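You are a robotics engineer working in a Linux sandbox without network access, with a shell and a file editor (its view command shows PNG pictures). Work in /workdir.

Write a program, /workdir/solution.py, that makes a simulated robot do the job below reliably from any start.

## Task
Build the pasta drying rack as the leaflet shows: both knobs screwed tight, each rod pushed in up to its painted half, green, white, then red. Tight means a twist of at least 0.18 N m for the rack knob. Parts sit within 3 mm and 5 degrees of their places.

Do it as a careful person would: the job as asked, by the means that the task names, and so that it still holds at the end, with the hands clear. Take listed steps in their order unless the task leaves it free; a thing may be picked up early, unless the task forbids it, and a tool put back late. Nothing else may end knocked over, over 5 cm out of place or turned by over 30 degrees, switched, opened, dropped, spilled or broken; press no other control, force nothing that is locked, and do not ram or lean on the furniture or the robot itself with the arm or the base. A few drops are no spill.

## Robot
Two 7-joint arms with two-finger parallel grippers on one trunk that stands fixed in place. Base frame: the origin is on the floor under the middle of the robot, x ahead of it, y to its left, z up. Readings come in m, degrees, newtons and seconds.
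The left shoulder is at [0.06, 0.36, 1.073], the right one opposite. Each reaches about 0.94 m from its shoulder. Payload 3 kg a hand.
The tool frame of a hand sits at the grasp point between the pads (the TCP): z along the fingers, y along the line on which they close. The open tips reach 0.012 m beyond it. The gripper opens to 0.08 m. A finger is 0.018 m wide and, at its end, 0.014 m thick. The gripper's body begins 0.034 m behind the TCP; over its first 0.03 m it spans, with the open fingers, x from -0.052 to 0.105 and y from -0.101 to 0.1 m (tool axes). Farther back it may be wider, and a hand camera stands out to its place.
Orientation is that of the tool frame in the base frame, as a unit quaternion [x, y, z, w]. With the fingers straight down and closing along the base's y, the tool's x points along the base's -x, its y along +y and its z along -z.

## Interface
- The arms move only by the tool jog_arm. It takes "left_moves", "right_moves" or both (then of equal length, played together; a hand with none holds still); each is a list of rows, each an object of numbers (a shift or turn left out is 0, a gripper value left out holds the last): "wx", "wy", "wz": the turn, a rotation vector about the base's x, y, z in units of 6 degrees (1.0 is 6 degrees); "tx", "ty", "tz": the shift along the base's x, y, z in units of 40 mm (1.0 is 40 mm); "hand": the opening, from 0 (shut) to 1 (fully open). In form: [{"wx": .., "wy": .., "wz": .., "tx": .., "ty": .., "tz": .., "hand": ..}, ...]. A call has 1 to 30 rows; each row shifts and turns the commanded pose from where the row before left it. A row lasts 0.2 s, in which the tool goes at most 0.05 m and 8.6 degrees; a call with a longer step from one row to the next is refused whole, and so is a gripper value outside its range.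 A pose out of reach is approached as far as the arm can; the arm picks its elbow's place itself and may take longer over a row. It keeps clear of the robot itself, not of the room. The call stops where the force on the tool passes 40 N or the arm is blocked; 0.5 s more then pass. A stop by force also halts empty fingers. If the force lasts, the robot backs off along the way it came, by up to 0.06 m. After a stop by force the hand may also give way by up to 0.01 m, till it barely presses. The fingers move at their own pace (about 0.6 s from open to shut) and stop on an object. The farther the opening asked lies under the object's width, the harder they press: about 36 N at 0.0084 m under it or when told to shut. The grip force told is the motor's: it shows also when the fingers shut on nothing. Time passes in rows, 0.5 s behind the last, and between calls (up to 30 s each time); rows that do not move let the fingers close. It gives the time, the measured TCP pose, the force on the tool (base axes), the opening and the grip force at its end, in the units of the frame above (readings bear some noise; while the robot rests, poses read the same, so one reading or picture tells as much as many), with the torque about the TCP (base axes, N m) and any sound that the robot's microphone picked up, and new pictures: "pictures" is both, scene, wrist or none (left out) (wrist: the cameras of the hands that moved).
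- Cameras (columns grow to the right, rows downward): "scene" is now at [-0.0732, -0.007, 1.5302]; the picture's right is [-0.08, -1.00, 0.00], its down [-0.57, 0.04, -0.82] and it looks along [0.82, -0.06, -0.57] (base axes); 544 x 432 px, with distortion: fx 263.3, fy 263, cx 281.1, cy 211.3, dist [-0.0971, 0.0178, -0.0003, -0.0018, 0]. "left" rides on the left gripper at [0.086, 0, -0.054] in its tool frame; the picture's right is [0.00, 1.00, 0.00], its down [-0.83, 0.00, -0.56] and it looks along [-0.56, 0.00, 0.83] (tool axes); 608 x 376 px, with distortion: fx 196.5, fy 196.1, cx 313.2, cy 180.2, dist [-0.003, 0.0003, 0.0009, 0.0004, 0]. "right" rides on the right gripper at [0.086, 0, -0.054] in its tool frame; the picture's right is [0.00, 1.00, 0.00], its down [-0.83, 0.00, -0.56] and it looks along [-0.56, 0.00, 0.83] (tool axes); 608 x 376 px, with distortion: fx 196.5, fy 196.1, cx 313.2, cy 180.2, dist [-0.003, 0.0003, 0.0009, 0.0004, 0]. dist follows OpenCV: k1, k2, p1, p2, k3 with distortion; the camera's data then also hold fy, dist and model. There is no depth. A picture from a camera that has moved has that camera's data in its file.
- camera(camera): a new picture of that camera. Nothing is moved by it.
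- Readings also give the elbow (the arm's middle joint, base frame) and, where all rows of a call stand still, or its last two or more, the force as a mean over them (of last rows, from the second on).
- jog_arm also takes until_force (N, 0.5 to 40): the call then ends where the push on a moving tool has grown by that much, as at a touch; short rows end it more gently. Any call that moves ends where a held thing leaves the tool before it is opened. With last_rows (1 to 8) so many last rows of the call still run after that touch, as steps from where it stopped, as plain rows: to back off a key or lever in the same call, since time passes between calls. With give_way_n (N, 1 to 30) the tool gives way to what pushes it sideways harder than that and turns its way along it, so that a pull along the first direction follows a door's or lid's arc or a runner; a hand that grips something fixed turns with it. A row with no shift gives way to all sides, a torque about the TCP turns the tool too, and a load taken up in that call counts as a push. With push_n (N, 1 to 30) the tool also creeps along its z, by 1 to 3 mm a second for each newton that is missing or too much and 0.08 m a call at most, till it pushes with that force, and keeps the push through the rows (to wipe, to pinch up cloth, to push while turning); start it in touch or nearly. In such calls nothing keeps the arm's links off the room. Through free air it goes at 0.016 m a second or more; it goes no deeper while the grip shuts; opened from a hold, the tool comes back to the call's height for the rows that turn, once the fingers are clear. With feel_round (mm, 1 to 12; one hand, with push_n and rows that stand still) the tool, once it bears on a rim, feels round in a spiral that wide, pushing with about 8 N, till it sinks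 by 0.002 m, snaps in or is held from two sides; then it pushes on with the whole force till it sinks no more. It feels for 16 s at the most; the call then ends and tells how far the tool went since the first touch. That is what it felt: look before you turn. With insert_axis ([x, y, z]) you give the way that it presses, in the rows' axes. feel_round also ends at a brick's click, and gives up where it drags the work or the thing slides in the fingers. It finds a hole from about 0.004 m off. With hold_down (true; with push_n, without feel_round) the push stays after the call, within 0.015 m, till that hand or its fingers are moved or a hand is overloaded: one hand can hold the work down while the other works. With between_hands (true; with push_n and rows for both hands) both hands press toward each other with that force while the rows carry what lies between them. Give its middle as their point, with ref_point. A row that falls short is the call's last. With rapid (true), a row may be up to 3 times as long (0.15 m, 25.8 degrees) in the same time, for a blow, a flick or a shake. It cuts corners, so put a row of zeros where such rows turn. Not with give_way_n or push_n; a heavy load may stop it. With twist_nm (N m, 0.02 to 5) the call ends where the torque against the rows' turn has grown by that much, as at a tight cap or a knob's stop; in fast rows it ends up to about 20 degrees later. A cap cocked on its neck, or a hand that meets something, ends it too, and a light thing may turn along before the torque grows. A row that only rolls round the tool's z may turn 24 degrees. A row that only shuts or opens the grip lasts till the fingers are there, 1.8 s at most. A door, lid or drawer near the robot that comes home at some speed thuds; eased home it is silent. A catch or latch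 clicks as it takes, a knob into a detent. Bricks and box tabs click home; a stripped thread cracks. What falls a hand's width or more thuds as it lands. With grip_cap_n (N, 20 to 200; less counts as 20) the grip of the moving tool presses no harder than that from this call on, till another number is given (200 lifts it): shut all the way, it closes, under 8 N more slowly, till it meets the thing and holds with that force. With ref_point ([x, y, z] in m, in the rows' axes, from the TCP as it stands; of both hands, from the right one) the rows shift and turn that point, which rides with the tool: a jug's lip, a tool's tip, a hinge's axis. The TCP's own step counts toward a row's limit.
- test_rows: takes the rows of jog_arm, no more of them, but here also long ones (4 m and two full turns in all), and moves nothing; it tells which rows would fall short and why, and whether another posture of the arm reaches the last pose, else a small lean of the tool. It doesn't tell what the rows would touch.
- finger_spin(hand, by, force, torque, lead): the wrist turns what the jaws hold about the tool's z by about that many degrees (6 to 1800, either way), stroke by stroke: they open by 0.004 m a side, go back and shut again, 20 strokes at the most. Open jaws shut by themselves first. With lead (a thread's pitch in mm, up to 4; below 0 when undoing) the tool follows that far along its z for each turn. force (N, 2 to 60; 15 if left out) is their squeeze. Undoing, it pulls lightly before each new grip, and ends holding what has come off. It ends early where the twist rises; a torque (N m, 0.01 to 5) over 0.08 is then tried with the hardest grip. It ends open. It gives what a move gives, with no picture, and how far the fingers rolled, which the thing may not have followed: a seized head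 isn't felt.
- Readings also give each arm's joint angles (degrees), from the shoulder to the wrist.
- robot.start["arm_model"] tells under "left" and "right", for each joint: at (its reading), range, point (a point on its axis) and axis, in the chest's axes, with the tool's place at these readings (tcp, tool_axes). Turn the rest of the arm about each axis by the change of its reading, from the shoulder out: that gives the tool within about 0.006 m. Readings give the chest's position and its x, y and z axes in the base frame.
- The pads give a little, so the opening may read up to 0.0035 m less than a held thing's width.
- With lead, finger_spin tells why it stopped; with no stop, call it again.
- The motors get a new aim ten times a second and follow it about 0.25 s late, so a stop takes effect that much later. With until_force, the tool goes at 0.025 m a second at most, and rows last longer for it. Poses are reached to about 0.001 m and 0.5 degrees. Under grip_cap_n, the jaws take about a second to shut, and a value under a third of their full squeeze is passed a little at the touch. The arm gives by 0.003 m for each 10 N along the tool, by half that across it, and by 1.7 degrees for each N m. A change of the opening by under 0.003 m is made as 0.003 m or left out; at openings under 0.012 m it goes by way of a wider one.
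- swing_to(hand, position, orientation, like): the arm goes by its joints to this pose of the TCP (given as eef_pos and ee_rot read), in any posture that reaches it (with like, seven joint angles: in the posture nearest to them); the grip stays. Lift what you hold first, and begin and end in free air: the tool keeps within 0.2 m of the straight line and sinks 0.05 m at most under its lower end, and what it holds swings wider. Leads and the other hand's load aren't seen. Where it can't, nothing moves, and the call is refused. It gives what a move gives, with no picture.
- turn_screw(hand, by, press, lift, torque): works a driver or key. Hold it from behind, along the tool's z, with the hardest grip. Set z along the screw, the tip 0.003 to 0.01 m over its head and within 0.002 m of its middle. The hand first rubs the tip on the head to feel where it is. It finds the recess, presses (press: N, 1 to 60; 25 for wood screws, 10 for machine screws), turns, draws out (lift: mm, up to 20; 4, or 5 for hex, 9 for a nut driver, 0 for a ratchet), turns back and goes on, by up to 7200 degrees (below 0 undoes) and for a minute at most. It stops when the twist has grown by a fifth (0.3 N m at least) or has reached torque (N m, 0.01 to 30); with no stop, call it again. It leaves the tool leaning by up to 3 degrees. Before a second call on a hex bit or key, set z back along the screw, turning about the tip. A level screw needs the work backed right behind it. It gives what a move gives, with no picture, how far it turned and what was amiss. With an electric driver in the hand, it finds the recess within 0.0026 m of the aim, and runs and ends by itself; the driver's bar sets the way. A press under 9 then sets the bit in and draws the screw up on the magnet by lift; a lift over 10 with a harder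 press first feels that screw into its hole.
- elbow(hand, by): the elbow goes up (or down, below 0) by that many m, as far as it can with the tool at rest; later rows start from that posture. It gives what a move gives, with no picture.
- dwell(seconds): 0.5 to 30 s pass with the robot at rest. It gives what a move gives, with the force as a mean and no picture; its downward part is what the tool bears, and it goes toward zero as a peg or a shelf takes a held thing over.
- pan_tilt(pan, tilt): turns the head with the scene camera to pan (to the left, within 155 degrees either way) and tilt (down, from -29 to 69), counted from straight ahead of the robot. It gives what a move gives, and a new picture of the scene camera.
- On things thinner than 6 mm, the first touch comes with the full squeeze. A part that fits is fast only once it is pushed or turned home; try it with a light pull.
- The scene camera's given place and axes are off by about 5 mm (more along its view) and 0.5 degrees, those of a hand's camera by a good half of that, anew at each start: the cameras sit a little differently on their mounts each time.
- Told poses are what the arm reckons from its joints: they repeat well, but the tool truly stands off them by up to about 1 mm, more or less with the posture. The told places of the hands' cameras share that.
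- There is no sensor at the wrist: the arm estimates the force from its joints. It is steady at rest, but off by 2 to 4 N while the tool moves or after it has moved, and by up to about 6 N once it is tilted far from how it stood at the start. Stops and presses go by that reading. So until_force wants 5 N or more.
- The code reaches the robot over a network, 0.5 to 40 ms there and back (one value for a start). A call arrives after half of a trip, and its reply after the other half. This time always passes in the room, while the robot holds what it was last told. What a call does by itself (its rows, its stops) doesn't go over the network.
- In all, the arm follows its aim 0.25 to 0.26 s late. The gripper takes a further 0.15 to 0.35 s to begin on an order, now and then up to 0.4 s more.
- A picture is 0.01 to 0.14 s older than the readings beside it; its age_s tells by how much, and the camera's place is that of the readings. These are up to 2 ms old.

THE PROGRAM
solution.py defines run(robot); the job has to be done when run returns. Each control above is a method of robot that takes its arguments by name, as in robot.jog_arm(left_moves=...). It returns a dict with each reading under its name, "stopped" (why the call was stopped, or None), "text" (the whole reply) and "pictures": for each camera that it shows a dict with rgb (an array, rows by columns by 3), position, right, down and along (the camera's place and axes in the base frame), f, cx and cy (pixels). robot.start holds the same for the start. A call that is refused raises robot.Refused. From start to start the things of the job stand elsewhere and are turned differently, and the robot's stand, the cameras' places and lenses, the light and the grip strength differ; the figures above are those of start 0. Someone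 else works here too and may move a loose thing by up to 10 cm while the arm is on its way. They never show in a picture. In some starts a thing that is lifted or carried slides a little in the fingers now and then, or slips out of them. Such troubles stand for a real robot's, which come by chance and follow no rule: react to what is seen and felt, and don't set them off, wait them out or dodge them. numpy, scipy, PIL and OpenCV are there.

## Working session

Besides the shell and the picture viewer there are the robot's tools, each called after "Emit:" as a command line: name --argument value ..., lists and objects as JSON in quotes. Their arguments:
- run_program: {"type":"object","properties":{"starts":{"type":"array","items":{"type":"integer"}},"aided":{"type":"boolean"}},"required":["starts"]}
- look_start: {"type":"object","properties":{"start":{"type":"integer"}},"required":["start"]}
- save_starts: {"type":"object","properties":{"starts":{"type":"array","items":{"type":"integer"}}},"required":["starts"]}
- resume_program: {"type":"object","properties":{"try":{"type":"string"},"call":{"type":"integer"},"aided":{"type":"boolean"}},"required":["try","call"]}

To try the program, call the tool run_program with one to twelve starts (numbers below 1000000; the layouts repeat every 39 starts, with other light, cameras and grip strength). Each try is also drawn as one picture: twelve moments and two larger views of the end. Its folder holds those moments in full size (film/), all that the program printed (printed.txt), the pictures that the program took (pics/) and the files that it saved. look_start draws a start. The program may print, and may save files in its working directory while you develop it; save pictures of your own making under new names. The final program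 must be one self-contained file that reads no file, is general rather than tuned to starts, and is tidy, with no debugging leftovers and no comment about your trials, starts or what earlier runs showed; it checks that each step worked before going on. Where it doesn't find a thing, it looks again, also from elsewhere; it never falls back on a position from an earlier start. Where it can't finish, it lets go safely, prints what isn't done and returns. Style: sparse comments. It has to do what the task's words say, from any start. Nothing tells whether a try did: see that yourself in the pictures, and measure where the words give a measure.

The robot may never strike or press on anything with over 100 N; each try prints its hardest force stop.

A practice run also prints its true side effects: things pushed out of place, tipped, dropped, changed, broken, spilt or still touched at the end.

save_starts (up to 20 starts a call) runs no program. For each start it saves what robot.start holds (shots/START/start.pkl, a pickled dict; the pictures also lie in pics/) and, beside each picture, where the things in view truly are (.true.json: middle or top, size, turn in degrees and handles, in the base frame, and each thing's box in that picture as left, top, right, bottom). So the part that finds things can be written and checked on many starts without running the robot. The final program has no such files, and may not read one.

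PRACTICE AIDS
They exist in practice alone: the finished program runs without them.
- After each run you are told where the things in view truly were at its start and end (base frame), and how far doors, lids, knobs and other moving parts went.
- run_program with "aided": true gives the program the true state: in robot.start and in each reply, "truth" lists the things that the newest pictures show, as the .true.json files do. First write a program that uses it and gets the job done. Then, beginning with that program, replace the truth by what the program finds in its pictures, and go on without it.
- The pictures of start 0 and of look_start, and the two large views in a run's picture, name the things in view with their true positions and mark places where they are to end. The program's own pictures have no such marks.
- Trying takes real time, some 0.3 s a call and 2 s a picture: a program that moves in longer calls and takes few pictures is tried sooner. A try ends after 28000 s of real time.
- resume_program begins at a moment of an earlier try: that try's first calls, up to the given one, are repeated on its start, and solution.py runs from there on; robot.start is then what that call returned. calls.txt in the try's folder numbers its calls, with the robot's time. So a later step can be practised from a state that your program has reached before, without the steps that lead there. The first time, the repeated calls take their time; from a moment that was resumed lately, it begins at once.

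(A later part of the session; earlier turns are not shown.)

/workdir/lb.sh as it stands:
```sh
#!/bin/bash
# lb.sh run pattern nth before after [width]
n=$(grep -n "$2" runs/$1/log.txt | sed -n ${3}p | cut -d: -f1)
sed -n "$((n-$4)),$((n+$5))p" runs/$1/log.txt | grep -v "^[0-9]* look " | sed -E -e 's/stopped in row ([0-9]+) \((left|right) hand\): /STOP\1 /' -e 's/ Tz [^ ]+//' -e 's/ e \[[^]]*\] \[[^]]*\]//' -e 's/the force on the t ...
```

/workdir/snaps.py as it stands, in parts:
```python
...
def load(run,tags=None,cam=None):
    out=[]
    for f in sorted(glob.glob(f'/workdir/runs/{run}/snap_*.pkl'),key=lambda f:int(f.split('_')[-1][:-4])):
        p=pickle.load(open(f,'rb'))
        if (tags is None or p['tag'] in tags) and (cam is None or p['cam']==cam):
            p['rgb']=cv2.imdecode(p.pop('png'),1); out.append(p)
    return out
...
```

Emit:
run_program --starts '[269,270,271,272,273,274,275,276,277,278,279,280]' --aided true

```text
start 269: the program ran to its end; ended at 1157 s after 666 calls; force stops 0; side effects: none; picture: runs/030_start269/film.png
truly, at the start (base frame, m): rack post middle [0.798, 0.295, 0.89], turned -90.0 degrees; rack post middle [0.87, 0.294, 0.89], turned -90.0 degrees; rack rail middle [0.732, 0.033, 0.797], turned -90.0 degrees; green drying rod middle [0.785, -0.216, 0.79], turned -90.0 degrees; green drying rod middle [0.785, -0.358, 0.79], turned -90.0 degrees; white drying rod middle [0.785, -0.18, 0.79], turned -90.0 degrees; white drying rod middle [0.785, -0.288, 0.79], turned -90.0 degrees; white drying rod middle [0.785, -0.396, 0.79], turned -90.0 degrees; red drying rod middle [0.785, -0.252, 0.79], turned -90.0 degrees; red drying rod middle [0.785, -0.324, 0.79], turned -90.0 degrees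; rack knob middle [0.72, 0.375, 0.807], turned -90.0 degrees; rack knob middle [0.719, 0.295, 0.807], turned -90.0 degrees; rail board middle [0.732, 0.033, 0.771], turned -90.0 degrees; pasta rack base middle [0.87, 0.033, 0.779], turned -90.0 degrees; post board middle [0.794, 0.35, 0.783], turned -90.0 degrees
truly, at the end (base frame, m): rack post middle [0.833, -0.106, 0.881], turned -89.0 degrees; rack post middle [0.828, 0.174, 0.881], turned -89.0 degrees; rack rail middle [0.831, 0.034, 0.973], turned 91.0 degrees; green drying rod middle [0.828, 0.139, 0.973], turned -87.0 degrees; green drying rod middle [0.828, 0.104, 0.973], turned -89.0 degrees; white drying rod middle [0.83, 0.034, 0.973], turned -87.0 degrees; white drying rod middle [0.83, -0.001, 0.973], turned -89.0 degrees; red drying rod middle [0.831, -0.035, 0.973], turned -88.0 degrees; red drying rod middle [0.833, -0.071, 0.973], turned -89.0 degrees; rack knob middle [0.72, 0.375, 0.807], turned -90.0 degrees; rack knob middle [0.828, 0.174, 1.009], turned -105.0 degrees
Trouble: let go on purpose: post
Trouble: let go on purpose: rail
Trouble: let go on purpose: white
Trouble: a part is lost
Trouble: a part is lost
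Trouble: a part is lost
Trouble: a part is lost
Trouble: a part is lost
GAVE UP rod 3
Trouble: let go on purpose: white

start 270: the program ran to its end; ended at 897 s after 375 calls; force stops 0; side effects: rack rail on the floor; rack rail was dropped, not set down; rack post0 was dropped, not set down; picture: runs/030_start270/film.png
truly, at the start (base frame, m): rack post middle [0.739, 0.298, 0.89], turned -90.0 degrees; rack post middle [0.811, 0.298, 0.89], turned -90.0 degrees; rack rail middle [0.682, 0.033, 0.797], turned -90.0 degrees; green drying rod middle [0.735, -0.216, 0.79], turned -90.0 degrees; green drying rod middle [0.735, -0.358, 0.79], turned -90.0 degrees; white drying rod middle [0.735, -0.18, 0.79], turned -90.0 degrees; white drying rod middle [0.735, -0.288, 0.79], turned -90.0 degrees; white drying rod middle [0.735, -0.396, 0.79], turned -90.0 degrees; red drying rod middle [0.735, -0.252, 0.79], turned -90.0 degrees; red drying rod middle [0.735, -0.324, 0.79], turned -90.0 degrees; rack knob middle [0.66, 0.378, 0.807], turned -90.0 degrees; rack knob middle [0.66, 0.298, 0.807], turned -90.0 degrees; rail board middle [0.682, 0.033, 0.771], turned -90.0 degrees; rod board middle [0.735, -0.287, 0.774], turned -90.0 degrees; pasta rack base middle [0.82, 0.033, 0.779], turned -90.0 degrees; post board middle [0.735, 0.353, 0.783], turned -90.0 degrees
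truly, at the end (base frame, m): rack post middle [0.82, -0.108, 0.881], turned -91.0 degrees; rack post middle [0.821, 0.173, 0.881], turned -90.0 degrees; rack rail middle [0.356, 0.522, 0.013], turned -20.0 degrees; green drying rod middle [0.735, -0.216, 0.79], turned -90.0 degrees; green drying rod middle [0.735, -0.358, 0.79], turned -90.0 degrees; white drying rod middle [0.735, -0.18, 0.79], turned -90.0 degrees; white drying rod middle [0.735, -0.288, 0.79], turned -90.0 degrees; white drying rod middle [0.735, -0.396, 0.79], turned -90.0 degrees; red drying rod middle [0.735, -0.252, 0.79], turned -90.0 degrees; red drying rod middle [0.735, -0.324, 0.79], turned -90.0 degrees; rack knob middle [0.66, 0.378, 0.807], turned -90.0 degrees; rack knob middle [0.66, 0.298, 0.807], turned -90.0 degrees; post board middle [0.735, 0.353, 0.783], turned -90.0 degrees
Trouble: let go on purpose: post
Trouble: a part slipped out of the fingers
Trouble: let go on purpose: rail
Trouble: a part is lost
Trouble: a part is lost
Trouble: a part is lost
Trouble: a part is lost
GAVE UP rail

start 271: the program ran to its end; ended at 1748 s after 1192 calls; force stops 0; side effects: rack knob0 on the floor; picture: runs/030_start271/film.png
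truly, at the start (base frame, m): rack post middle [0.739, 0.398, 0.89], turned -90.0 degrees; rack post middle [0.811, 0.398, 0.89], turned -90.0 degrees; rack rail middle [0.682, 0.133, 0.797], turned -90.0 degrees; green drying rod middle [0.735, -0.116, 0.79], turned -90.0 degrees; green drying rod middle [0.735, -0.258, 0.79], turned -90.0 degrees; white drying rod middle [0.735, -0.08, 0.79], turned -90.0 degrees; white drying rod middle [0.735, -0.188, 0.79], turned -90.0 degrees; white drying rod middle [0.735, -0.296, 0.79], turned -90.0 degrees; red drying rod middle [0.735, -0.152, 0.79], turned -90.0 degrees; red drying rod middle [0.735, -0.224, 0.79], turned -90.0 degrees; rack knob middle [0.66, 0.478, 0.807], turned -90.0 degrees; rack knob middle [0.66, 0.398, 0.807], turned -90.0 degrees; rail board middle [0.682, 0.133, 0.771], turned -90.0 degrees; rod board middle [0.735, -0.187, 0.774], turned -90.0 degrees; pasta rack base middle [0.82, 0.133, 0.779], turned -90.0 degrees; post board middle [0.735, 0.453, 0.783], turned -90.0 degrees
truly, at the end (base frame, m): rack post middle [0.82, -0.007, 0.881], turned -90.0 degrees; rack post middle [0.821, 0.273, 0.881], turned 180.0 degrees; rack rail middle [0.821, 0.133, 0.973], turned -90.0 degrees; green drying rod middle [0.82, 0.238, 0.973], turned -90.0 degrees; green drying rod middle [0.82, 0.203, 0.973], turned -90.0 degrees; white drying rod middle [0.82, 0.168, 0.973], turned -90.0 degrees; white drying rod middle [0.82, 0.133, 0.973], turned -89.0 degrees; white drying rod middle [0.819, 0.097, 0.973], turned -90.0 degrees; red drying rod middle [0.82, 0.062, 0.973], turned -90.0 degrees; red drying rod middle [0.82, 0.028, 0.973], turned -88.0 degrees; rack knob middle [0.782, -0.299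, 0.014], turned -171.0 degrees; rack knob middle [0.66, 0.398, 0.807], turned -90.0 degrees; post board middle [0.735, 0.453, 0.783], turned -90.0 degrees
Trouble: let go on purpose: post
Trouble: the left arm fell short
Trouble: let go on purpose: rail
Trouble: let go on purpose: knob
Trouble: a part is lost
Trouble: a part is lost
Trouble: a part is lost
Trouble: a part is lost
Trouble: a part is lost
GAVE UP right knob
Trouble: let go on purpose: green
Trouble: let go on purpose: white

start 272: the program ran to its end; ended at 815 s after 500 calls; force stops 0; side effects: none; picture: runs/030_start272/film.png
truly, at the start (base frame, m): rack post middle [0.789, 0.398, 0.89], turned -90.0 degrees; rack post middle [0.861, 0.398, 0.89], turned -90.0 degrees; rack rail middle [0.732, 0.133, 0.797], turned -90.0 degrees; green drying rod middle [0.785, -0.116, 0.79], turned -90.0 degrees; green drying rod middle [0.785, -0.258, 0.79], turned -90.0 degrees; white drying rod middle [0.785, -0.08, 0.79], turned -90.0 degrees; white drying rod middle [0.785, -0.188, 0.79], turned -90.0 degrees; white drying rod middle [0.785, -0.296, 0.79], turned -90.0 degrees; red drying rod middle [0.785, -0.152, 0.79], turned -90.0 degrees; red drying rod middle [0.785, -0.224, 0.79], turned -90.0 degrees; rack knob middle [0.71, 0.478, 0.807], turned -90.0 degrees; rack knob middle [0.71, 0.398, 0.807], turned -90.0 degrees; rod board middle [0.785, -0.187, 0.774], turned -90.0 degrees; post board middle [0.785, 0.453, 0.783], turned -90.0 degrees; rail board middle [0.732, 0.133, 0.771], turned -90.0 degrees
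truly, at the end (base frame, m): rack post middle [0.848, -0.007, 0.881], turned -90.0 degrees; rack post middle [0.844, 0.273, 0.881], turned -89.0 degrees; rack rail middle [0.846, 0.132, 0.973], turned -89.0 degrees; green drying rod middle [0.844, 0.238, 0.973], turned -89.0 degrees; green drying rod middle [0.845, 0.202, 0.973], turned -88.0 degrees; white drying rod middle [0.845, 0.167, 0.973], turned -88.0 degrees; white drying rod middle [0.846, 0.132, 0.973], turned -90.0 degrees; white drying rod middle [0.846, 0.097, 0.973], turned -89.0 degrees; red drying rod middle [0.847, 0.062, 0.973], turned -90.0 degrees; red drying rod middle [0.847, 0.027, 0.973], turned -89.0 degrees; rack knob middle [0.71, 0.478, 0.807], turned -90.0 degrees; rack knob middle [0.844, 0.272, 1.009], turned -98.0 degrees; post board middle [0.785, 0.453, 0.783], turned -90.0 degrees
Trouble: let go on purpose: post
Trouble: let go on purpose: rail
Trouble: let go on purpose: white
Trouble: let go on purpose: white

start 273: the program ran to its end; ended at 949 s after 577 calls; force stops 0; side effects: none; picture: runs/030_start273/film.png
truly, at the start (base frame, m): rack post middle [0.739, 0.298, 0.89], turned -90.0 degrees; rack post middle [0.811, 0.298, 0.89], turned -90.0 degrees; rack rail middle [0.682, 0.033, 0.797], turned -90.0 degrees; green drying rod middle [0.715, -0.21, 0.79], turned -91.0 degrees; green drying rod middle [0.712, -0.352, 0.79], turned -91.0 degrees; white drying rod middle [0.715, -0.174, 0.79], turned -91.0 degrees; white drying rod middle [0.714, -0.282, 0.79], turned -91.0 degrees; white drying rod middle [0.712, -0.39, 0.79], turned -91.0 degrees; red drying rod middle [0.714, -0.246, 0.79], turned -91.0 degrees; red drying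 rod middle [0.713, -0.318, 0.79], turned -91.0 degrees; rack knob middle [0.66, 0.378, 0.807], turned -90.0 degrees; rack knob middle [0.66, 0.298, 0.807], turned -90.0 degrees; rod board middle [0.714, -0.281, 0.774], turned -91.0 degrees; rail board middle [0.682, 0.033, 0.771], turned -90.0 degrees; post board middle [0.735, 0.353, 0.783], turned -90.0 degrees; pasta rack base middle [0.82, 0.033, 0.779], turned -90.0 degrees
truly, at the end (base frame, m): rack post middle [0.837, -0.111, 0.881], turned -86.0 degrees; rack post middle [0.818, 0.169, 0.881], turned -87.0 degrees; rack rail middle [0.827, 0.028, 0.973], turned -86.0 degrees; green drying rod middle [0.819, 0.133, 0.973], turned -76.0 degrees; green drying rod middle [0.822, 0.098, 0.973], turned -87.0 degrees; white drying rod middle [0.824, 0.063, 0.973], turned -86.0 degrees; white drying rod middle [0.827, 0.029, 0.973], turned -86.0 degrees; white drying rod middle [0.828, -0.007, 0.973], turned -86.0 degrees; red drying rod middle [0.831, -0.041, 0.973], turned -86.0 degrees; red drying rod middle [0.833, -0.077, 0.973], turned -85.0 degrees; rack knob middle [0.837, -0.111, 1.009], turned -80.0 degrees; rack knob middle [0.66, 0.298, 0.807], turned -90.0 degrees; post board middle [0.735, 0.353, 0.783], turned -90.0 degrees
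Trouble: let go on purpose: post
Trouble: let go on purpose: rail
Trouble: let go on purpose: knob
Trouble: let go on purpose: green
Trouble: let go on purpose: red

start 274: the program ran to its end; ended at 1169 s after 645 calls; force stops 0; side effects: none; picture: runs/030_start274/film.png
truly, at the start (base frame, m): rack post middle [0.739, 0.298, 0.89], turned -90.0 degrees; rack post middle [0.811, 0.298, 0.89], turned -90.0 degrees; rack rail middle [0.682, 0.033, 0.797], turned -90.0 degrees; green drying rod middle [0.727, -0.205, 0.79], turned -89.0 degrees; green drying rod middle [0.729, -0.347, 0.79], turned -89.0 degrees; white drying rod middle [0.727, -0.169, 0.79], turned -89.0 degrees; white drying rod middle [0.728, -0.277, 0.79], turned -89.0 degrees; white drying rod middle [0.73, -0.385, 0.79], turned -89.0 degrees; red drying rod middle [0.728, -0.241, 0.79], turned -89.0 degrees; red drying rod middle [0.729, -0.313, 0.79], turned -89.0 degrees; rack knob middle [0.66, 0.378, 0.807], turned -90.0 degrees; rack knob middle [0.66, 0.298, 0.807], turned -90.0 degrees; rail board middle [0.682, 0.033, 0.771], turned -90.0 degrees; post board middle [0.735, 0.353, 0.783], turned -90.0 degrees; rod board middle [0.728, -0.276, 0.774], turned -89.0 degrees; pasta rack base middle [0.82, 0.033, 0.779], turned -90.0 degrees
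truly, at the end (base frame, m): rack post middle [0.82, -0.107, 0.881], turned -90.0 degrees; rack post middle [0.82, 0.173, 0.881], turned 90.0 degrees; rack rail middle [0.821, 0.033, 0.973], turned -90.0 degrees; green drying rod middle [0.819, 0.138, 0.973], turned -88.0 degrees; green drying rod middle [0.819, 0.103, 0.973], turned -90.0 degrees; white drying rod middle [0.819, 0.067, 0.973], turned -90.0 degrees; white drying rod middle [0.82, 0.033, 0.973], turned 89.0 degrees; white drying rod middle [0.82, -0.003, 0.973], turned -94.0 degrees; red drying rod middle [0.82, -0.037, 0.973], turned -90.0 degrees; red drying rod middle [0.82, -0.072, 0.973], turned -89.0 degrees; rack knob middle [0.82, -0.107, 1.009], turned 17.0 degrees; rack knob middle [0.66, 0.298, 0.807], turned -90.0 degrees; post board middle [0.735, 0.353, 0.783], turned -90.0 degrees
Trouble: let go on purpose: post
Trouble: let go on purpose: rail
Trouble: let go on purpose: knob
Trouble: let go on purpose: white
Trouble: let go on purpose: white

start 275: the program ran to its end; ended at 1034 s after 598 calls; force stops 0; side effects: none; picture: runs/030_start275/film.png
truly, at the start (base frame, m): rack post middle [0.739, 0.498, 0.89], turned -90.0 degrees; rack post middle [0.811, 0.498, 0.89], turned -90.0 degrees; rack rail middle [0.682, 0.233, 0.797], turned -90.0 degrees; green drying rod middle [0.735, -0.016, 0.79], turned -90.0 degrees; green drying rod middle [0.735, -0.158, 0.79], turned -90.0 degrees; white drying rod middle [0.735, 0.02, 0.79], turned -90.0 degrees; white drying rod middle [0.735, -0.088, 0.79], turned -90.0 degrees; white drying rod middle [0.735, -0.196, 0.79], turned -90.0 degrees; red drying rod middle [0.735, -0.052, 0.79], turned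 -90.0 degrees; red drying rod middle [0.735, -0.124, 0.79], turned -90.0 degrees; rack knob middle [0.66, 0.578, 0.807], turned -90.0 degrees; rack knob middle [0.66, 0.498, 0.807], turned -90.0 degrees; rail board middle [0.682, 0.233, 0.771], turned -90.0 degrees; rod board middle [0.735, -0.087, 0.774], turned -90.0 degrees; pasta rack base middle [0.82, 0.233, 0.779], turned -90.0 degrees
truly, at the end (base frame, m): rack post middle [0.82, 0.093, 0.881], turned -90.0 degrees; rack post middle [0.82, 0.373, 0.881], turned -90.0 degrees; rack rail middle [0.821, 0.232, 0.973], turned 90.0 degrees; green drying rod middle [0.819, 0.337, 0.973], turned -90.0 degrees; green drying rod middle [0.82, 0.302, 0.973], turned -90.0 degrees; white drying rod middle [0.82, 0.267, 0.973], turned -88.0 degrees; white drying rod middle [0.82, 0.232, 0.973], turned -90.0 degrees; white drying rod middle [0.82, 0.197, 0.973], turned 99.0 degrees; red drying rod middle [0.818, 0.162, 0.973], turned -88.0 degrees; red drying rod middle [0.819, 0.127, 0.973], turned -89.0 degrees; rack knob middle [0.82, 0.093, 1.009], turned -148.0 degrees; rack knob middle [0.66, 0.498, 0.807], turned -90.0 degrees; post board middle [0.735, 0.553, 0.783], turned -90.0 degrees
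Trouble: a part slipped out of the fingers
Trouble: let go on purpose: rail
Trouble: let go on purpose: knob
Trouble: let go on purpose: white
Trouble: let go on purpose: white

start 276: the program ran to its end; ended at 1208 s after 637 calls; force stops 0; side effects: none; picture: runs/030_start276/film.png
truly, at the start (base frame, m): rack post middle [0.739, 0.398, 0.89], turned -90.0 degrees; rack post middle [0.811, 0.398, 0.89], turned -90.0 degrees; rack rail middle [0.682, 0.133, 0.797], turned -90.0 degrees; green drying rod middle [0.731, -0.107, 0.79], turned -90.0 degrees; green drying rod middle [0.731, -0.249, 0.79], turned -90.0 degrees; white drying rod middle [0.731, -0.071, 0.79], turned -90.0 degrees; white drying rod middle [0.731, -0.179, 0.79], turned -90.0 degrees; white drying rod middle [0.731, -0.287, 0.79], turned -90.0 degrees; red drying rod middle [0.731, -0.143, 0.79], turned -90.0 degrees; red drying rod middle [0.731, -0.215, 0.79], turned -90.0 degrees; rack knob middle [0.66, 0.478, 0.807], turned -90.0 degrees; rack knob middle [0.66, 0.398, 0.807], turned -90.0 degrees; rail board middle [0.682, 0.133, 0.771], turned -90.0 degrees; pasta rack base middle [0.82, 0.133, 0.779], turned -90.0 degrees; rod board middle [0.731, -0.178, 0.774], turned -90.0 degrees; post board middle [0.735, 0.453, 0.783], turned -90.0 degrees
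truly, at the end (base frame, m): rack post middle [0.82, -0.007, 0.881], turned -90.0 degrees; rack post middle [0.82, 0.273, 0.881], turned -90.0 degrees; rack rail middle [0.821, 0.134, 0.973], turned 90.0 degrees; green drying rod middle [0.818, 0.239, 0.973], turned -90.0 degrees; green drying rod middle [0.816, 0.204, 0.973], turned -89.0 degrees; white drying rod middle [0.819, 0.169, 0.973], turned -88.0 degrees; white drying rod middle [0.816, 0.134, 0.973], turned -91.0 degrees; white drying rod middle [0.82, 0.098, 0.973], turned 89.0 degrees; red drying rod middle [0.82, 0.064, 0.973], turned -90.0 degrees; red drying rod middle [0.82, 0.029, 0.973], turned -94.0 degrees; rack knob middle [0.66, 0.478, 0.807], turned -90.0 degrees; rack knob middle [0.831, 0.334, 0.773], turned -120.0 degrees; post board middle [0.735, 0.453, 0.783], turned -90.0 degrees
Trouble: let go on purpose: rail
Trouble: let go on purpose: knob
Trouble: a part lies where it cannot be taken
Trouble: a part lies where it cannot be taken
Trouble: a part lies where it cannot be taken
Trouble: a part lies where it cannot be taken
Trouble: a part lies where it cannot be taken
GAVE UP left knob
Trouble: let go on purpose: white
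Trouble: let go on purpose: red

start 277: the program ran to its end; ended at 1827 s after 1043 calls; force stops 0; side effects: none; picture: runs/030_start277/film.png
truly, at the start (base frame, m): rack post middle [0.739, 0.398, 0.89], turned -90.0 degrees; rack post middle [0.811, 0.398, 0.89], turned -90.0 degrees; rack rail middle [0.682, 0.133, 0.797], turned -90.0 degrees; green drying rod middle [0.735, -0.116, 0.79], turned -90.0 degrees; green drying rod middle [0.735, -0.258, 0.79], turned -90.0 degrees; white drying rod middle [0.735, -0.08, 0.79], turned -90.0 degrees; white drying rod middle [0.735, -0.188, 0.79], turned -90.0 degrees; white drying rod middle [0.735, -0.296, 0.79], turned -90.0 degrees; red drying rod middle [0.735, -0.152, 0.79], turned -90.0 degrees; red drying rod middle [0.735, -0.224, 0.79], turned -90.0 degrees; rack knob middle [0.66, 0.478, 0.807], turned -90.0 degrees; rack knob middle [0.66, 0.398, 0.807], turned -90.0 degrees; rod board middle [0.735, -0.187, 0.774], turned -90.0 degrees; rail board middle [0.682, 0.133, 0.771], turned -90.0 degrees; pasta rack base middle [0.82, 0.133, 0.779], turned -90.0 degrees; post board middle [0.735, 0.453, 0.783], turned -90.0 degrees
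truly, at the end (base frame, m): rack post middle [0.82, -0.007, 0.881], turned 0.0 degrees; rack post middle [0.82, 0.273, 0.881], turned -90.0 degrees; rack rail middle [0.82, 0.133, 0.973], turned -90.0 degrees; green drying rod middle [0.819, 0.238, 0.973], turned -91.0 degrees; green drying rod middle [0.819, 0.203, 0.973], turned -88.0 degrees; white drying rod middle [0.82, 0.168, 0.973], turned -89.0 degrees; white drying rod middle [0.82, 0.133, 0.973], turned -89.0 degrees; white drying rod middle [0.82, 0.098, 0.973], turned -80.0 degrees; red drying rod middle [0.819, 0.063, 0.973], turned -90.0 degrees; red drying rod middle [0.821, 0.028, 0.973], turned -89.0 degrees; rack knob middle [0.66, 0.478, 0.807], turned -90.0 degrees; rack knob middle [0.82, 0.273, 1.009], turned 30.0 degrees; post board middle [0.735, 0.453, 0.783], turned -90.0 degrees
Trouble: let go on purpose: post
Trouble: let go on purpose: rail
Trouble: let go on purpose: knob
Trouble: let go on purpose: white
Trouble: let go on purpose: white

start 278: the program ran to its end; ended at 1349 s after 687 calls; force stops 0; side effects: none; picture: runs/030_start278/film.png
truly, at the start (base frame, m): rack post middle [0.739, 0.298, 0.89], turned -90.0 degrees; rack post middle [0.811, 0.298, 0.89], turned -90.0 degrees; rack rail middle [0.682, 0.033, 0.797], turned -90.0 degrees; green drying rod middle [0.706, -0.207, 0.79], turned -91.0 degrees; green drying rod middle [0.702, -0.349, 0.79], turned -91.0 degrees; white drying rod middle [0.707, -0.171, 0.79], turned -91.0 degrees; white drying rod middle [0.704, -0.279, 0.79], turned -91.0 degrees; white drying rod middle [0.701, -0.387, 0.79], turned -91.0 degrees; red drying rod middle [0.705, -0.243, 0.79], turned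 -91.0 degrees; red drying rod middle [0.703, -0.315, 0.79], turned -91.0 degrees; rack knob middle [0.66, 0.378, 0.807], turned -90.0 degrees; rack knob middle [0.66, 0.298, 0.807], turned -90.0 degrees; rail board middle [0.682, 0.033, 0.771], turned -90.0 degrees; pasta rack base middle [0.82, 0.033, 0.779], turned -90.0 degrees; rod board middle [0.704, -0.278, 0.774], turned -91.0 degrees; post board middle [0.735, 0.353, 0.783], turned -90.0 degrees
truly, at the end (base frame, m): rack post middle [0.82, -0.107, 0.881], turned -90.0 degrees; rack post middle [0.82, 0.173, 0.881], turned -90.0 degrees; rack rail middle [0.82, 0.033, 0.973], turned 90.0 degrees; green drying rod middle [0.819, 0.138, 0.973], turned -90.0 degrees; green drying rod middle [0.819, 0.102, 0.973], turned -100.0 degrees; white drying rod middle [0.819, 0.068, 0.973], turned -91.0 degrees; white drying rod middle [0.82, 0.033, 0.973], turned -90.0 degrees; white drying rod middle [0.819, -0.003, 0.973], turned -90.0 degrees; red drying rod middle [0.82, -0.037, 0.973], turned -91.0 degrees; red drying rod middle [0.819, -0.072, 0.973], turned -90.0 degrees; rack knob middle [0.66, 0.378, 0.807], turned -90.0 degrees; rack knob middle [0.82, 0.173, 1.009], turned -144.0 degrees; post board middle [0.735, 0.353, 0.783], turned -90.0 degrees
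Trouble: let go on purpose: post
Trouble: let go on purpose: rail
Trouble: let go on purpose: knob
Trouble: let go on purpose: green
Trouble: let go on purpose: red

start 279: the program ran to its end; ended at 1762 s after 850 calls; force stops 0; side effects: none; picture: runs/030_start279/film.png
truly, at the start (base frame, m): rack post middle [0.739, 0.348, 0.89], turned -90.0 degrees; rack post middle [0.811, 0.348, 0.89], turned -90.0 degrees; rack rail middle [0.682, 0.083, 0.797], turned -90.0 degrees; green drying rod middle [0.727, -0.165, 0.79], turned -90.0 degrees; green drying rod middle [0.726, -0.306, 0.79], turned -91.0 degrees; white drying rod middle [0.728, -0.129, 0.79], turned -90.0 degrees; white drying rod middle [0.727, -0.237, 0.79], turned -90.0 degrees; white drying rod middle [0.726, -0.345, 0.79], turned -90.0 degrees; red drying rod middle [0.727, -0.201, 0.79], turned -90.0 degrees; red drying rod middle [0.726, -0.273, 0.79], turned -90.0 degrees; rack knob middle [0.66, 0.428, 0.807], turned -90.0 degrees; rack knob middle [0.66, 0.348, 0.807], turned -90.0 degrees; rail board middle [0.682, 0.083, 0.771], turned -90.0 degrees; rod board middle [0.727, -0.236, 0.774], turned -90.0 degrees; post board middle [0.735, 0.403, 0.783], turned -90.0 degrees; pasta rack base middle [0.82, 0.083, 0.779], turned -90.0 degrees
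truly, at the end (base frame, m): rack post middle [0.818, -0.057, 0.881], turned -90.0 degrees; rack post middle [0.818, 0.223, 0.881], turned -90.0 degrees; rack rail middle [0.819, 0.082, 0.973], turned -90.0 degrees; green drying rod middle [0.817, 0.187, 0.973], turned -86.0 degrees; green drying rod middle [0.817, 0.152, 0.973], turned 89.0 degrees; white drying rod middle [0.817, 0.117, 0.973], turned -90.0 degrees; white drying rod middle [0.817, 0.083, 0.973], turned -90.0 degrees; white drying rod middle [0.818, 0.047, 0.973], turned 88.0 degrees; red drying rod middle [0.818, 0.013, 0.973], turned -90.0 degrees; red drying rod middle [0.818, -0.023, 0.973], turned -90.0 degrees; rack knob middle [0.818, -0.057, 1.009], turned -110.0 degrees; rack knob middle [0.66, 0.348, 0.807], turned -90.0 degrees; post board middle [0.735, 0.403, 0.783], turned -90.0 degrees
Trouble: let go on purpose: post
Trouble: let go on purpose: rail
Trouble: the right hand met something
Trouble: let go on purpose: knob
Trouble: a part slipped out of the fingers
Trouble: let go on purpose: green
Trouble: let go on purpose: white

start 280: the program ran to its end; ended at 1155 s after 676 calls; force stops 0; side effects: rack knob0 on the floor; picture: runs/030_start280/film.png
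truly, at the start (base frame, m): rack post middle [0.789, 0.298, 0.89], turned -90.0 degrees; rack post middle [0.861, 0.298, 0.89], turned -90.0 degrees; rack rail middle [0.732, 0.033, 0.797], turned -90.0 degrees; green drying rod middle [0.808, -0.21, 0.79], turned -89.0 degrees; green drying rod middle [0.809, -0.351, 0.79], turned -89.0 degrees; white drying rod middle [0.807, -0.174, 0.79], turned -89.0 degrees; white drying rod middle [0.808, -0.282, 0.79], turned -89.0 degrees; white drying rod middle [0.81, -0.39, 0.79], turned -89.0 degrees; red drying rod middle [0.808, -0.246, 0.79], turned -89.0 degrees; red drying rod middle [0.809, -0.318, 0.79], turned -89.0 degrees; rack knob middle [0.71, 0.378, 0.807], turned -90.0 degrees; rack knob middle [0.71, 0.298, 0.807], turned -90.0 degrees; rail board middle [0.732, 0.033, 0.771], turned -90.0 degrees; rod board middle [0.808, -0.281, 0.774], turned -89.0 degrees
truly, at the end (base frame, m): rack post middle [0.834, -0.106, 0.881], turned -89.0 degrees; rack post middle [0.829, 0.174, 0.881], turned -89.0 degrees; rack rail middle [0.832, 0.033, 0.973], turned -89.0 degrees; green drying rod middle [0.829, 0.138, 0.973], turned -87.0 degrees; green drying rod middle [0.829, 0.103, 0.973], turned -91.0 degrees; white drying rod middle [0.828, 0.068, 0.973], turned -89.0 degrees; white drying rod middle [0.831, 0.033, 0.973], turned -89.0 degrees; white drying rod middle [0.832, -0.002, 0.973], turned -89.0 degrees; red drying rod middle [0.832, -0.037, 0.973], turned -88.0 degrees; red drying rod middle [0.832, -0.072, 0.973], turned -88.0 degrees; rack knob middle [0.854, -0.54, 0.016], turned 81.0 degrees; rack knob middle [0.71, 0.298, 0.807], turned -90.0 degrees
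Trouble: a part slipped out of the fingers
Trouble: let go on purpose: post
Trouble: let go on purpose: rail
Trouble: let go on purpose: knob
Trouble: a part is lost
Trouble: a part is lost
Trouble: a part is not where it was
Trouble: a part is not where it was
Trouble: a part is lost
GAVE UP right knob
Trouble: let go on purpose: white
Trouble: let go on purpose: red
```

```bash
cd /workdir && for s in 269 270 271 272 273 274 275 276 277 278 279 280; do echo "== $s"; grep -E "DROP|PLAN |NO PLAN|PUSH|FAILED|GAVE|CRASH" runs/030_start$s/log.txt | cut -c1-110 | sed -e 's/ tool z.*to/ to/' | grep -v "let go on" | head -24; done
```

```text
== 269
DROP post at [826 173 808]
DROP rail at [799 33 1033]
PLAN 0s left hold [0 90 5] [-0.00 -0.50 -0.87] to None
DROP white at [666 -181 941]
FAILED a rod is not in its hole
FAILED a part is lost
FAILED a rod is not in its hole
FAILED a part is lost
FAILED a rod is not in its hole
FAILED a part is lost
FAILED a rod is not in its hole
FAILED a part is lost
FAILED a rod is not in its hole
FAILED a part is lost
GAVE UP rod 3
DROP white at [665 -15 1002]
PLAN 1s right hold [15 0 0] [0.00 0.00 -1.00] to [785 -289 789]
== 270
DROP post at [710 229 842]
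PLAN 1s left hold [-10 0 12] [0.98 -0.00 0.17] to [800 534 771]
PLAN 1s left hold [0 0 140] [0.98 0.00 -0.17] to None
FAILED a part slipped out of the fingers
PLAN 0s left hold [0 18 0] [1.00 -0.00 -0.00] to None
DROP rail at [680 33 1036]
FAILED the left arm was stopped
FAILED a part is lost
FAILED a part is lost
FAILED a part is lost
FAILED a part is lost
GAVE UP rail
== 271
DROP post at [820 273 843]
PLAN 6s left hold [0 0 14] [1.00 0.00 -0.00] to [800 634 772]
FAILED the left arm fell short
FAILED the left arm fell short
FAILED the left arm fell short
PLAN 1s left hold [-3 -0 141] [0.94 0.00 -0.34] to None
DROP rail at [753 132 1035]
PLAN 0s left hold [-0 18 14] [0.00 -0.00 -1.00] to [585 132 775
PLAN 0s left hold [0 88 0] [-0.00 -0.17 -0.98] to None
DROP knob at [800 -6 1017]
FAILED a part is lost
FAILED a part is lost
FAILED a part is lost
FAILED a part is lost
FAILED a part is lost
GAVE UP right knob
DROP green at [676 238 991]
FAILED a rod is not in its hole
PLAN 2s left hold [-61 0 3] [0.17 0.00 -0.98] to [735 -118 790
DROP white at [743 166 973]
== 272
DROP post at [844 273 842]
DROP rail at [715 132 962]
PLAN 0s left hold [0 18 0] [1.00 -0.00 -0.00] to None
DROP white at [785 -82 829]
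PLAN 2s right hold [-30 0 0] [0.00 0.00 -1.00] to [785 -82 789
DROP white at [785 -297 830]
== 273
DROP post at [820 172 808]
DROP rail at [716 34 1036]
PLAN 0s left hold [0 90 5] [-0.00 -0.50 -0.87] to None
DROP knob at [660 379 1034]
DROP green at [660 -19 982]
PLAN 1s right hold [15 0 0] [0.00 0.00 -1.00] to [714 -210 789]
DROP red at [661 -319 941]
PLAN 1s right hold [-30 0 0] [0.00 0.00 -1.00] to [712 -318 789
== 274
DROP post at [780 231 842]
PLAN 0s left hold [0 0 140] [1.00 0.00 -0.00] to None
DROP rail at [680 33 1039]
PLAN 0s left hold [0 90 5] [-0.00 -0.50 -0.87] to None
DROP knob at [662 378 1033]
PLAN 1s left hold [0 0 14] [0.94 0.00 -0.34] to [661 377 794]
DROP white at [655 -189 962]
PLAN 1s right hold [15 0 0] [0.00 0.00 -1.00] to [728 -278 789
DROP white at [679 -385 904]
PLAN 1s right hold [-30 0 0] [0.00 0.00 -1.00] to [729 -384 78
== 275
FAILED a part slipped out of the fingers
PLAN 1s left hold [0 18 0] [0.00 -0.00 -1.00] to [585 233 775]
DROP rail at [590 201 1133]
PLAN 0s left hold [0 18 0] [0.00 0.00 -1.00] to None
DROP knob at [661 578 1034]
PLAN 3s left hold [0 0 14] [0.00 0.00 -1.00] to [660 578 794]
DROP white at [741 269 973]
DROP white at [655 23 981]
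PLAN 1s right hold [-30 0 0] [0.00 0.00 -1.00] to [735 -197 789
== 276
DROP rail at [716 134 1037]
PLAN 0s left hold [0 18 0] [1.00 -0.00 -0.00] to None
DROP knob at [819 274 1011]
NO PLAN 0s
FAILED a part lies where it cannot be taken
NO PLAN 0s
FAILED a part lies where it cannot be taken
NO PLAN 0s
FAILED a part lies where it cannot be taken
NO PLAN 0s
FAILED a part lies where it cannot be taken
NO PLAN 0s
FAILED a part lies where it cannot be taken
GAVE UP left knob
DROP white at [654 -159 964]
PLAN 2s right hold [-60 0 0] [0.00 0.00 -1.00] to [730 -287 789
DROP red at [654 -134 964]
PLAN 2s right hold [15 0 0] [0.00 0.00 -1.00] to [730 -214 789]
== 277
DROP post at [793 -8 842]
PLAN 4s right hold [-10 0 12] [0.98 0.00 0.17] to [585 -30 771]
PLAN 1s left hold [-14 -0 140] [1.00 0.00 -0.00] to [800 635 771
PLAN 0s left hold [0 0 140] [1.00 0.00 -0.00] to None
DROP rail at [680 133 991]
NO PLAN 0s
PUSH 0s left from [767 132 793] to [740 132 793] tool z [-0.00 -0.00 -1.00]
PLAN 1s left hold [-10 -52 0] [1.00 -0.00 -0.00] to [585 133 77
PLAN 0s left hold [0 18 0] [1.00 -0.00 -0.00] to None
DROP knob at [759 275 1030]
PLAN 1s left hold [0 0 14] [0.00 0.00 -1.00] to [660 398 794]
DROP white at [675 133 992]
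FAILED a rod is not in its hole
PLAN 1s right hold [-31 0 3] [0.17 0.00 -0.98] to [736 -187 789
DROP white at [656 -77 982]
PLAN 6s left hold [-112 -0 9] [0.50 0.00 -0.87] to [585 135 767]
PLAN 0s right hold [-30 0 6] [0.00 0.00 -1.00] to [735 -295 789]
== 278
DROP post at [820 172 809]
DROP rail at [681 32 847]
PLAN 1s right hold [-0 18 14] [0.00 -0.00 -1.00] to [585 32 775]
PLAN 0s left hold [0 90 5] [-0.00 -0.50 -0.87] to None
DROP knob at [660 297 1035]
PLAN 1s left hold [-5 0 5] [0.50 0.00 0.87] to [640 562 786]
PLAN 0s left hold [-2 0 12] [0.77 0.00 0.64] to [655 560 782]
PLAN 1s left hold [0 0 14] [-0.00 0.87 -0.50] to [660 298 794]
DROP green at [655 12 999]
PLAN 1s right hold [-30 0 3] [0.00 0.00 -1.00] to [702 -352 789]
DROP red at [753 -37 974]
== 279
DROP post at [739 347 851]
DROP rail at [754 83 1034]
NO PLAN 0s
PUSH 0s left from [765 84 791] to [710 84 791] tool z [-0.00 -0.00 -1.00]
PLAN 1s left hold [-14 18 0] [1.00 -0.00 -0.00] to [585 82 773
PLAN 1s right hold [0 18 0] [1.00 -0.00 -0.00] to [585 82 773]
FAILED the right hand met something
FAILED the right arm fell short
PLAN 1s left hold [-10 18 0] [1.00 -0.00 -0.00] to [585 82 773
PLAN 0s left hold [0 18 0] [1.00 -0.00 -0.00] to None
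DROP knob at [661 428 1034]
PLAN 3s left hold [0 0 14] [0.00 0.00 -1.00] to [660 428 794]
FAILED a part slipped out of the fingers
PLAN 1s left hold [0 0 14] [0.94 0.00 -0.34] to [662 427 793]
DROP green at [654 -308 941]
PLAN 1s right hold [-60 0 0] [0.17 0.00 -0.98] to [726 -310 789
DROP white at [654 4 1005]
PLAN 1s right hold [-30 0 3] [0.00 0.00 -1.00] to [725 -346 789]
== 280
FAILED a part slipped out of the fingers
DROP post at [788 299 851]
DROP rail at [764 33 1035]
PLAN 0s left hold [0 18 0] [1.00 -0.00 -0.00] to None
DROP knob at [773 -107 1030]
FAILED a part is lost
FAILED a part is lost
FAILED a part is not where it was
FAILED a part is not where it was
FAILED a part is lost
GAVE UP right knob
DROP white at [764 66 973]
DROP red at [779 -37 974]
```

```bash
cd /workdir && ./lb.sh 030_start269 "DROP white" 1 3 34 150 | grep -v " fit " ; echo; grep -n "SPOT" runs/030_start269/log.txt | head -14; ls runs/030_start269 | head -3
```

```text
262 t427 r set_rod/fetch_rod [598.7 -180.8 942.1] F [1 -2 -0] o25.7 q [4 9 14 135 -25 19 40] heard: thud
DROP white at [666 -181 941]
263 t428 r set_rod/fetch_rod [598.8 -180.8 942.0] F [1 -2 -0] o0.0 q [4 9 14 135 -25 19 40] heard: thud
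FAILED let go on purpose: white
264 t430 l drop_build [480.2 500.6 1099.7] F [1 0 -0] o56.5 q [-16 -19 -3 135 -1 64 -18] 
265 t431 l drop_build [479.8 500.3 1140.5] F [1 0 1] o56.5 q [-15 -21 -3 130 -1 71 -18] 
266 t432 l drop_build [480.0 500.5 1100.0] F [-1 1 0] o56.5 q [-15 -19 -3 135 -1 64 -17] 
267 t433 r drop_build [598.7 -180.9 942.2] F [2 -2 1] o7.9 q [4 9 14 135 -25 19 40] 
268 t434 r drop_build [585.2 -180.7 979.8] F [0 1 0] o7.9 q [3 2 16 137 -18 23 35] 
269 t437 r drop_build [479.4 -500.0 1099.8] F [0 -1 1] o7.9 q [-8 -20 -10 135 -4 65 -16] 
270 t440 r seek/look_down [702.4 -126.7 1080.2] F [1 -1 0] o7.9 q [12 24 10 84 -4 72 57] 
273 t444 r seek/look_down [704.5 -238.1 1079.4] F [-0 -1 0] o7.9 q [-2 19 15 92 -5 69 -21] 
SPOT 4s 2 0.12 err[-14.9 119.2 -13.7] -6.3 z [-0.01 -0.01 1.00]
276 t453 r seek/look_down [583.3 -122.9 1080.3] F [-0 -1 1] o7.9 q [9 4 16 112 -2 64 60] 
279 t456 r seek/look_down [584.5 -239.3 1080.0] F [-1 0 0] o7.9 q [3 -2 10 120 0 62 -23] 
SPOT 4s 2 0.16 err[206.9 218.0 10.4] 32.5 z [0.06 0.04 1.00]
282 t465 r look_down/take_turn [479.2 -500.5 1100.3] F [-0 -1 0] o7.9 q [-16 -20 -3 135 -1 65 -18] 
283 t467 l seek/look_down [747.9 125.8 1080.0] F [1 1 1] o56.5 q [9 35 15 68 -9 78 -12] 
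286 t470 l seek/look_down [729.7 18.9 1079.7] F [0 1 -1] o56.5 q [24 42 5 56 -3 83 63] 

144:SPOT 9s 2 0.93 err[-0.7 -1.0 1.5] 0.2 tilt174 z [-0.10 -0.02 1.00]
153:SPOT 16s 4 0.87 err[-0.1 -0.7 1.4] 0.1 tilt174 z [-0.11 -0.01 0.99]
366:SPOT 4s 2 0.12 err[-14.9 119.2 -13.7] -6.3 z [-0.01 -0.01 1.00]
375:SPOT 4s 2 0.16 err[206.9 218.0 10.4] 32.5 z [0.06 0.04 1.00]
400:SPOT 4s 2 0.16 err[95.5 357.4 -1.2] 43.0 z [-0.06 0.05 1.00]
409:SPOT 5s 2 0.11 err[-26.3 655.6 -15.8] 26.0 z [-0.01 -0.00 1.00]
419:SPOT 4s 2 0.18 err[97.5 165.1 -5.8] 5.9 z [-0.06 -0.01 1.00]
437:SPOT 5s 2 0.10 err[114.0 132.5 8.7] -38.9 z [-0.07 -0.08 0.99]
446:SPOT 4s 2 0.12 err[94.9 185.9 0.3] -35.0 z [0.01 -0.01 1.00]
471:SPOT 4s 2 0.16 err[81.8 109.3 4.9] -28.2 z [0.05 0.09 0.99]
480:SPOT 5s 2 0.20 err[198.3 449.8 16.1] 4.4 z [0.12 0.01 0.99]
490:SPOT 4s 2 0.19 err[224.5 211.2 2.6] 15.9 z [0.00 0.01 1.00]
508:SPOT 5s 2 0.19 err[-87.4 192.6 -11.9] 4.0 z [0.02 -0.09 1.00]
517:SPOT 4s 2 0.14 err[205.6 192.5 -4.1] -3.2 z [-0.01 0.00 1.00]
calls.txt
film
film.png
```

View /workdir/runs/030_start269/film.png

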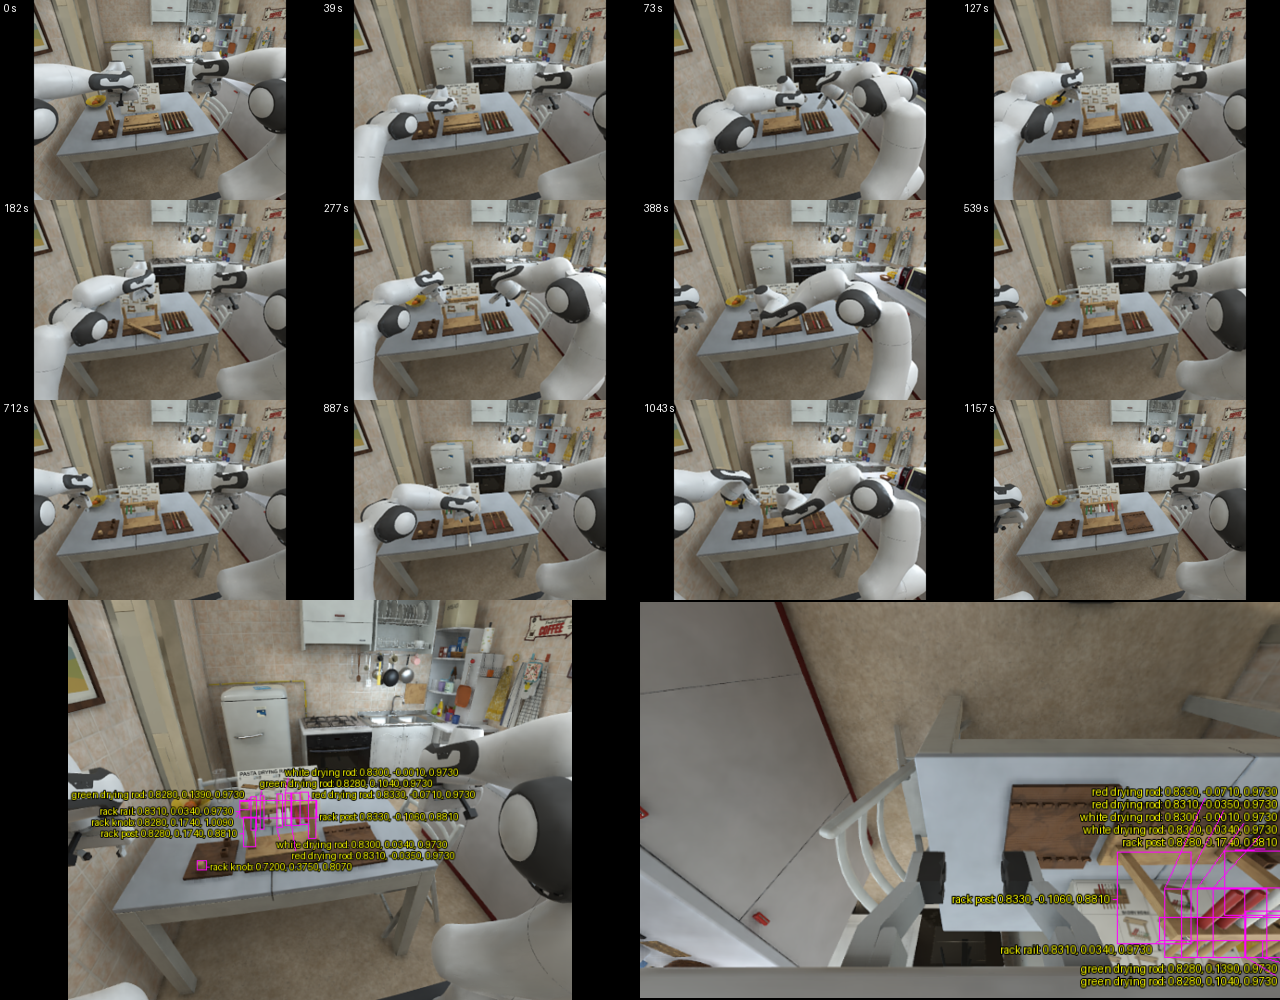

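```bash
cd /workdir && cat snaps.py; python3 - <<'E'
from snaps import *
import pickle,cv2,numpy as np
ims=[]
for n in (272,275,278,281):
    p=pickle.load(open(f'runs/030_start269/snap_{n:03d}.pkl','rb')); ims.append(cv2.imdecode(p['png'],1)[...,::-1])
    print(n,[(t['centre'],t['yaw'],t['tilt']) for t in p['truth'] if 'white' in t['name']])
cv2.imwrite('/tmp/a.png',np.vstack([np.hstack(ims[:2]),np.hstack(ims[2:])]))
E
```

```text
import pickle,glob,cv2,numpy as np,sys
def load(run,tags=None,cam=None):
    out=[]
    for f in sorted(glob.glob(f'/workdir/runs/{run}/snap_*.pkl'),key=lambda f:int(f.split('_')[-1][:-4])):
        p=pickle.load(open(f,'rb'))
        if (tags is None or p['tag'] in tags) and (cam is None or p['cam']==cam):
            p['rgb']=cv2.imdecode(p.pop('png'),1); out.append(p)
    return out
def sheet(ims,out='/workdir/v/m.png',cols=3,labels=None,scale=1):
    H=max(i.shape[0] for i in ims);W=max(i.shape[1] for i in ims);R=(len(ims)+cols-1)//cols
    S=np.zeros((R*H,cols*W,3),np.uint8)
    for k,i in enumerate(ims):
        i=np.ascontiguousarray(i).copy()
        if labels: cv2.putText(i,str(labels[k]),(4,14),0,0.5,(255,255,0),1)
        S[k//cols*H:k//cols*H+i.shape[0],k%cols*W:k%cols*W+i.shape[1]]=i
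    if scale!=1: S=cv2.resize(S,None,fx=scale,fy=scale,interpolation=cv2.INTER_AREA if scale<1 else cv2.INTER_CUBIC)
    cv2.imwrite(out,S[...,::-1])
if __name__=='__main__':
    P=load(sys.argv[1],sys.argv[2].split(','))[:int(sys.argv[3]) if len(sys.argv)>3 else 9]
    sheet([p['rgb'] for p in P],labels=[f"{p['n']} {p['cam']} {p['tag']}" for p in P])
272 [([0.071, -0.161, 0.053], -85.0, 90), ([0.785, -0.288, 0.79], -90.0, 90), ([0.785, -0.396, 0.79], -90.0, 90)]
275 [([0.071, -0.161, 0.053], -85.0, 90), ([0.785, -0.288, 0.79], -90.0, 90), ([0.785, -0.396, 0.79], -90.0, 90)]
278 [([0.071, -0.161, 0.053], -85.0, 90), ([0.785, -0.288, 0.79], -90.0, 90), ([0.785, -0.396, 0.79], -90.0, 90)]
281 [([0.071, -0.161, 0.053], -85.0, 90), ([0.785, -0.288, 0.79], -90.0, 90), ([0.785, -0.396, 0.79], -90.0, 90)]
```

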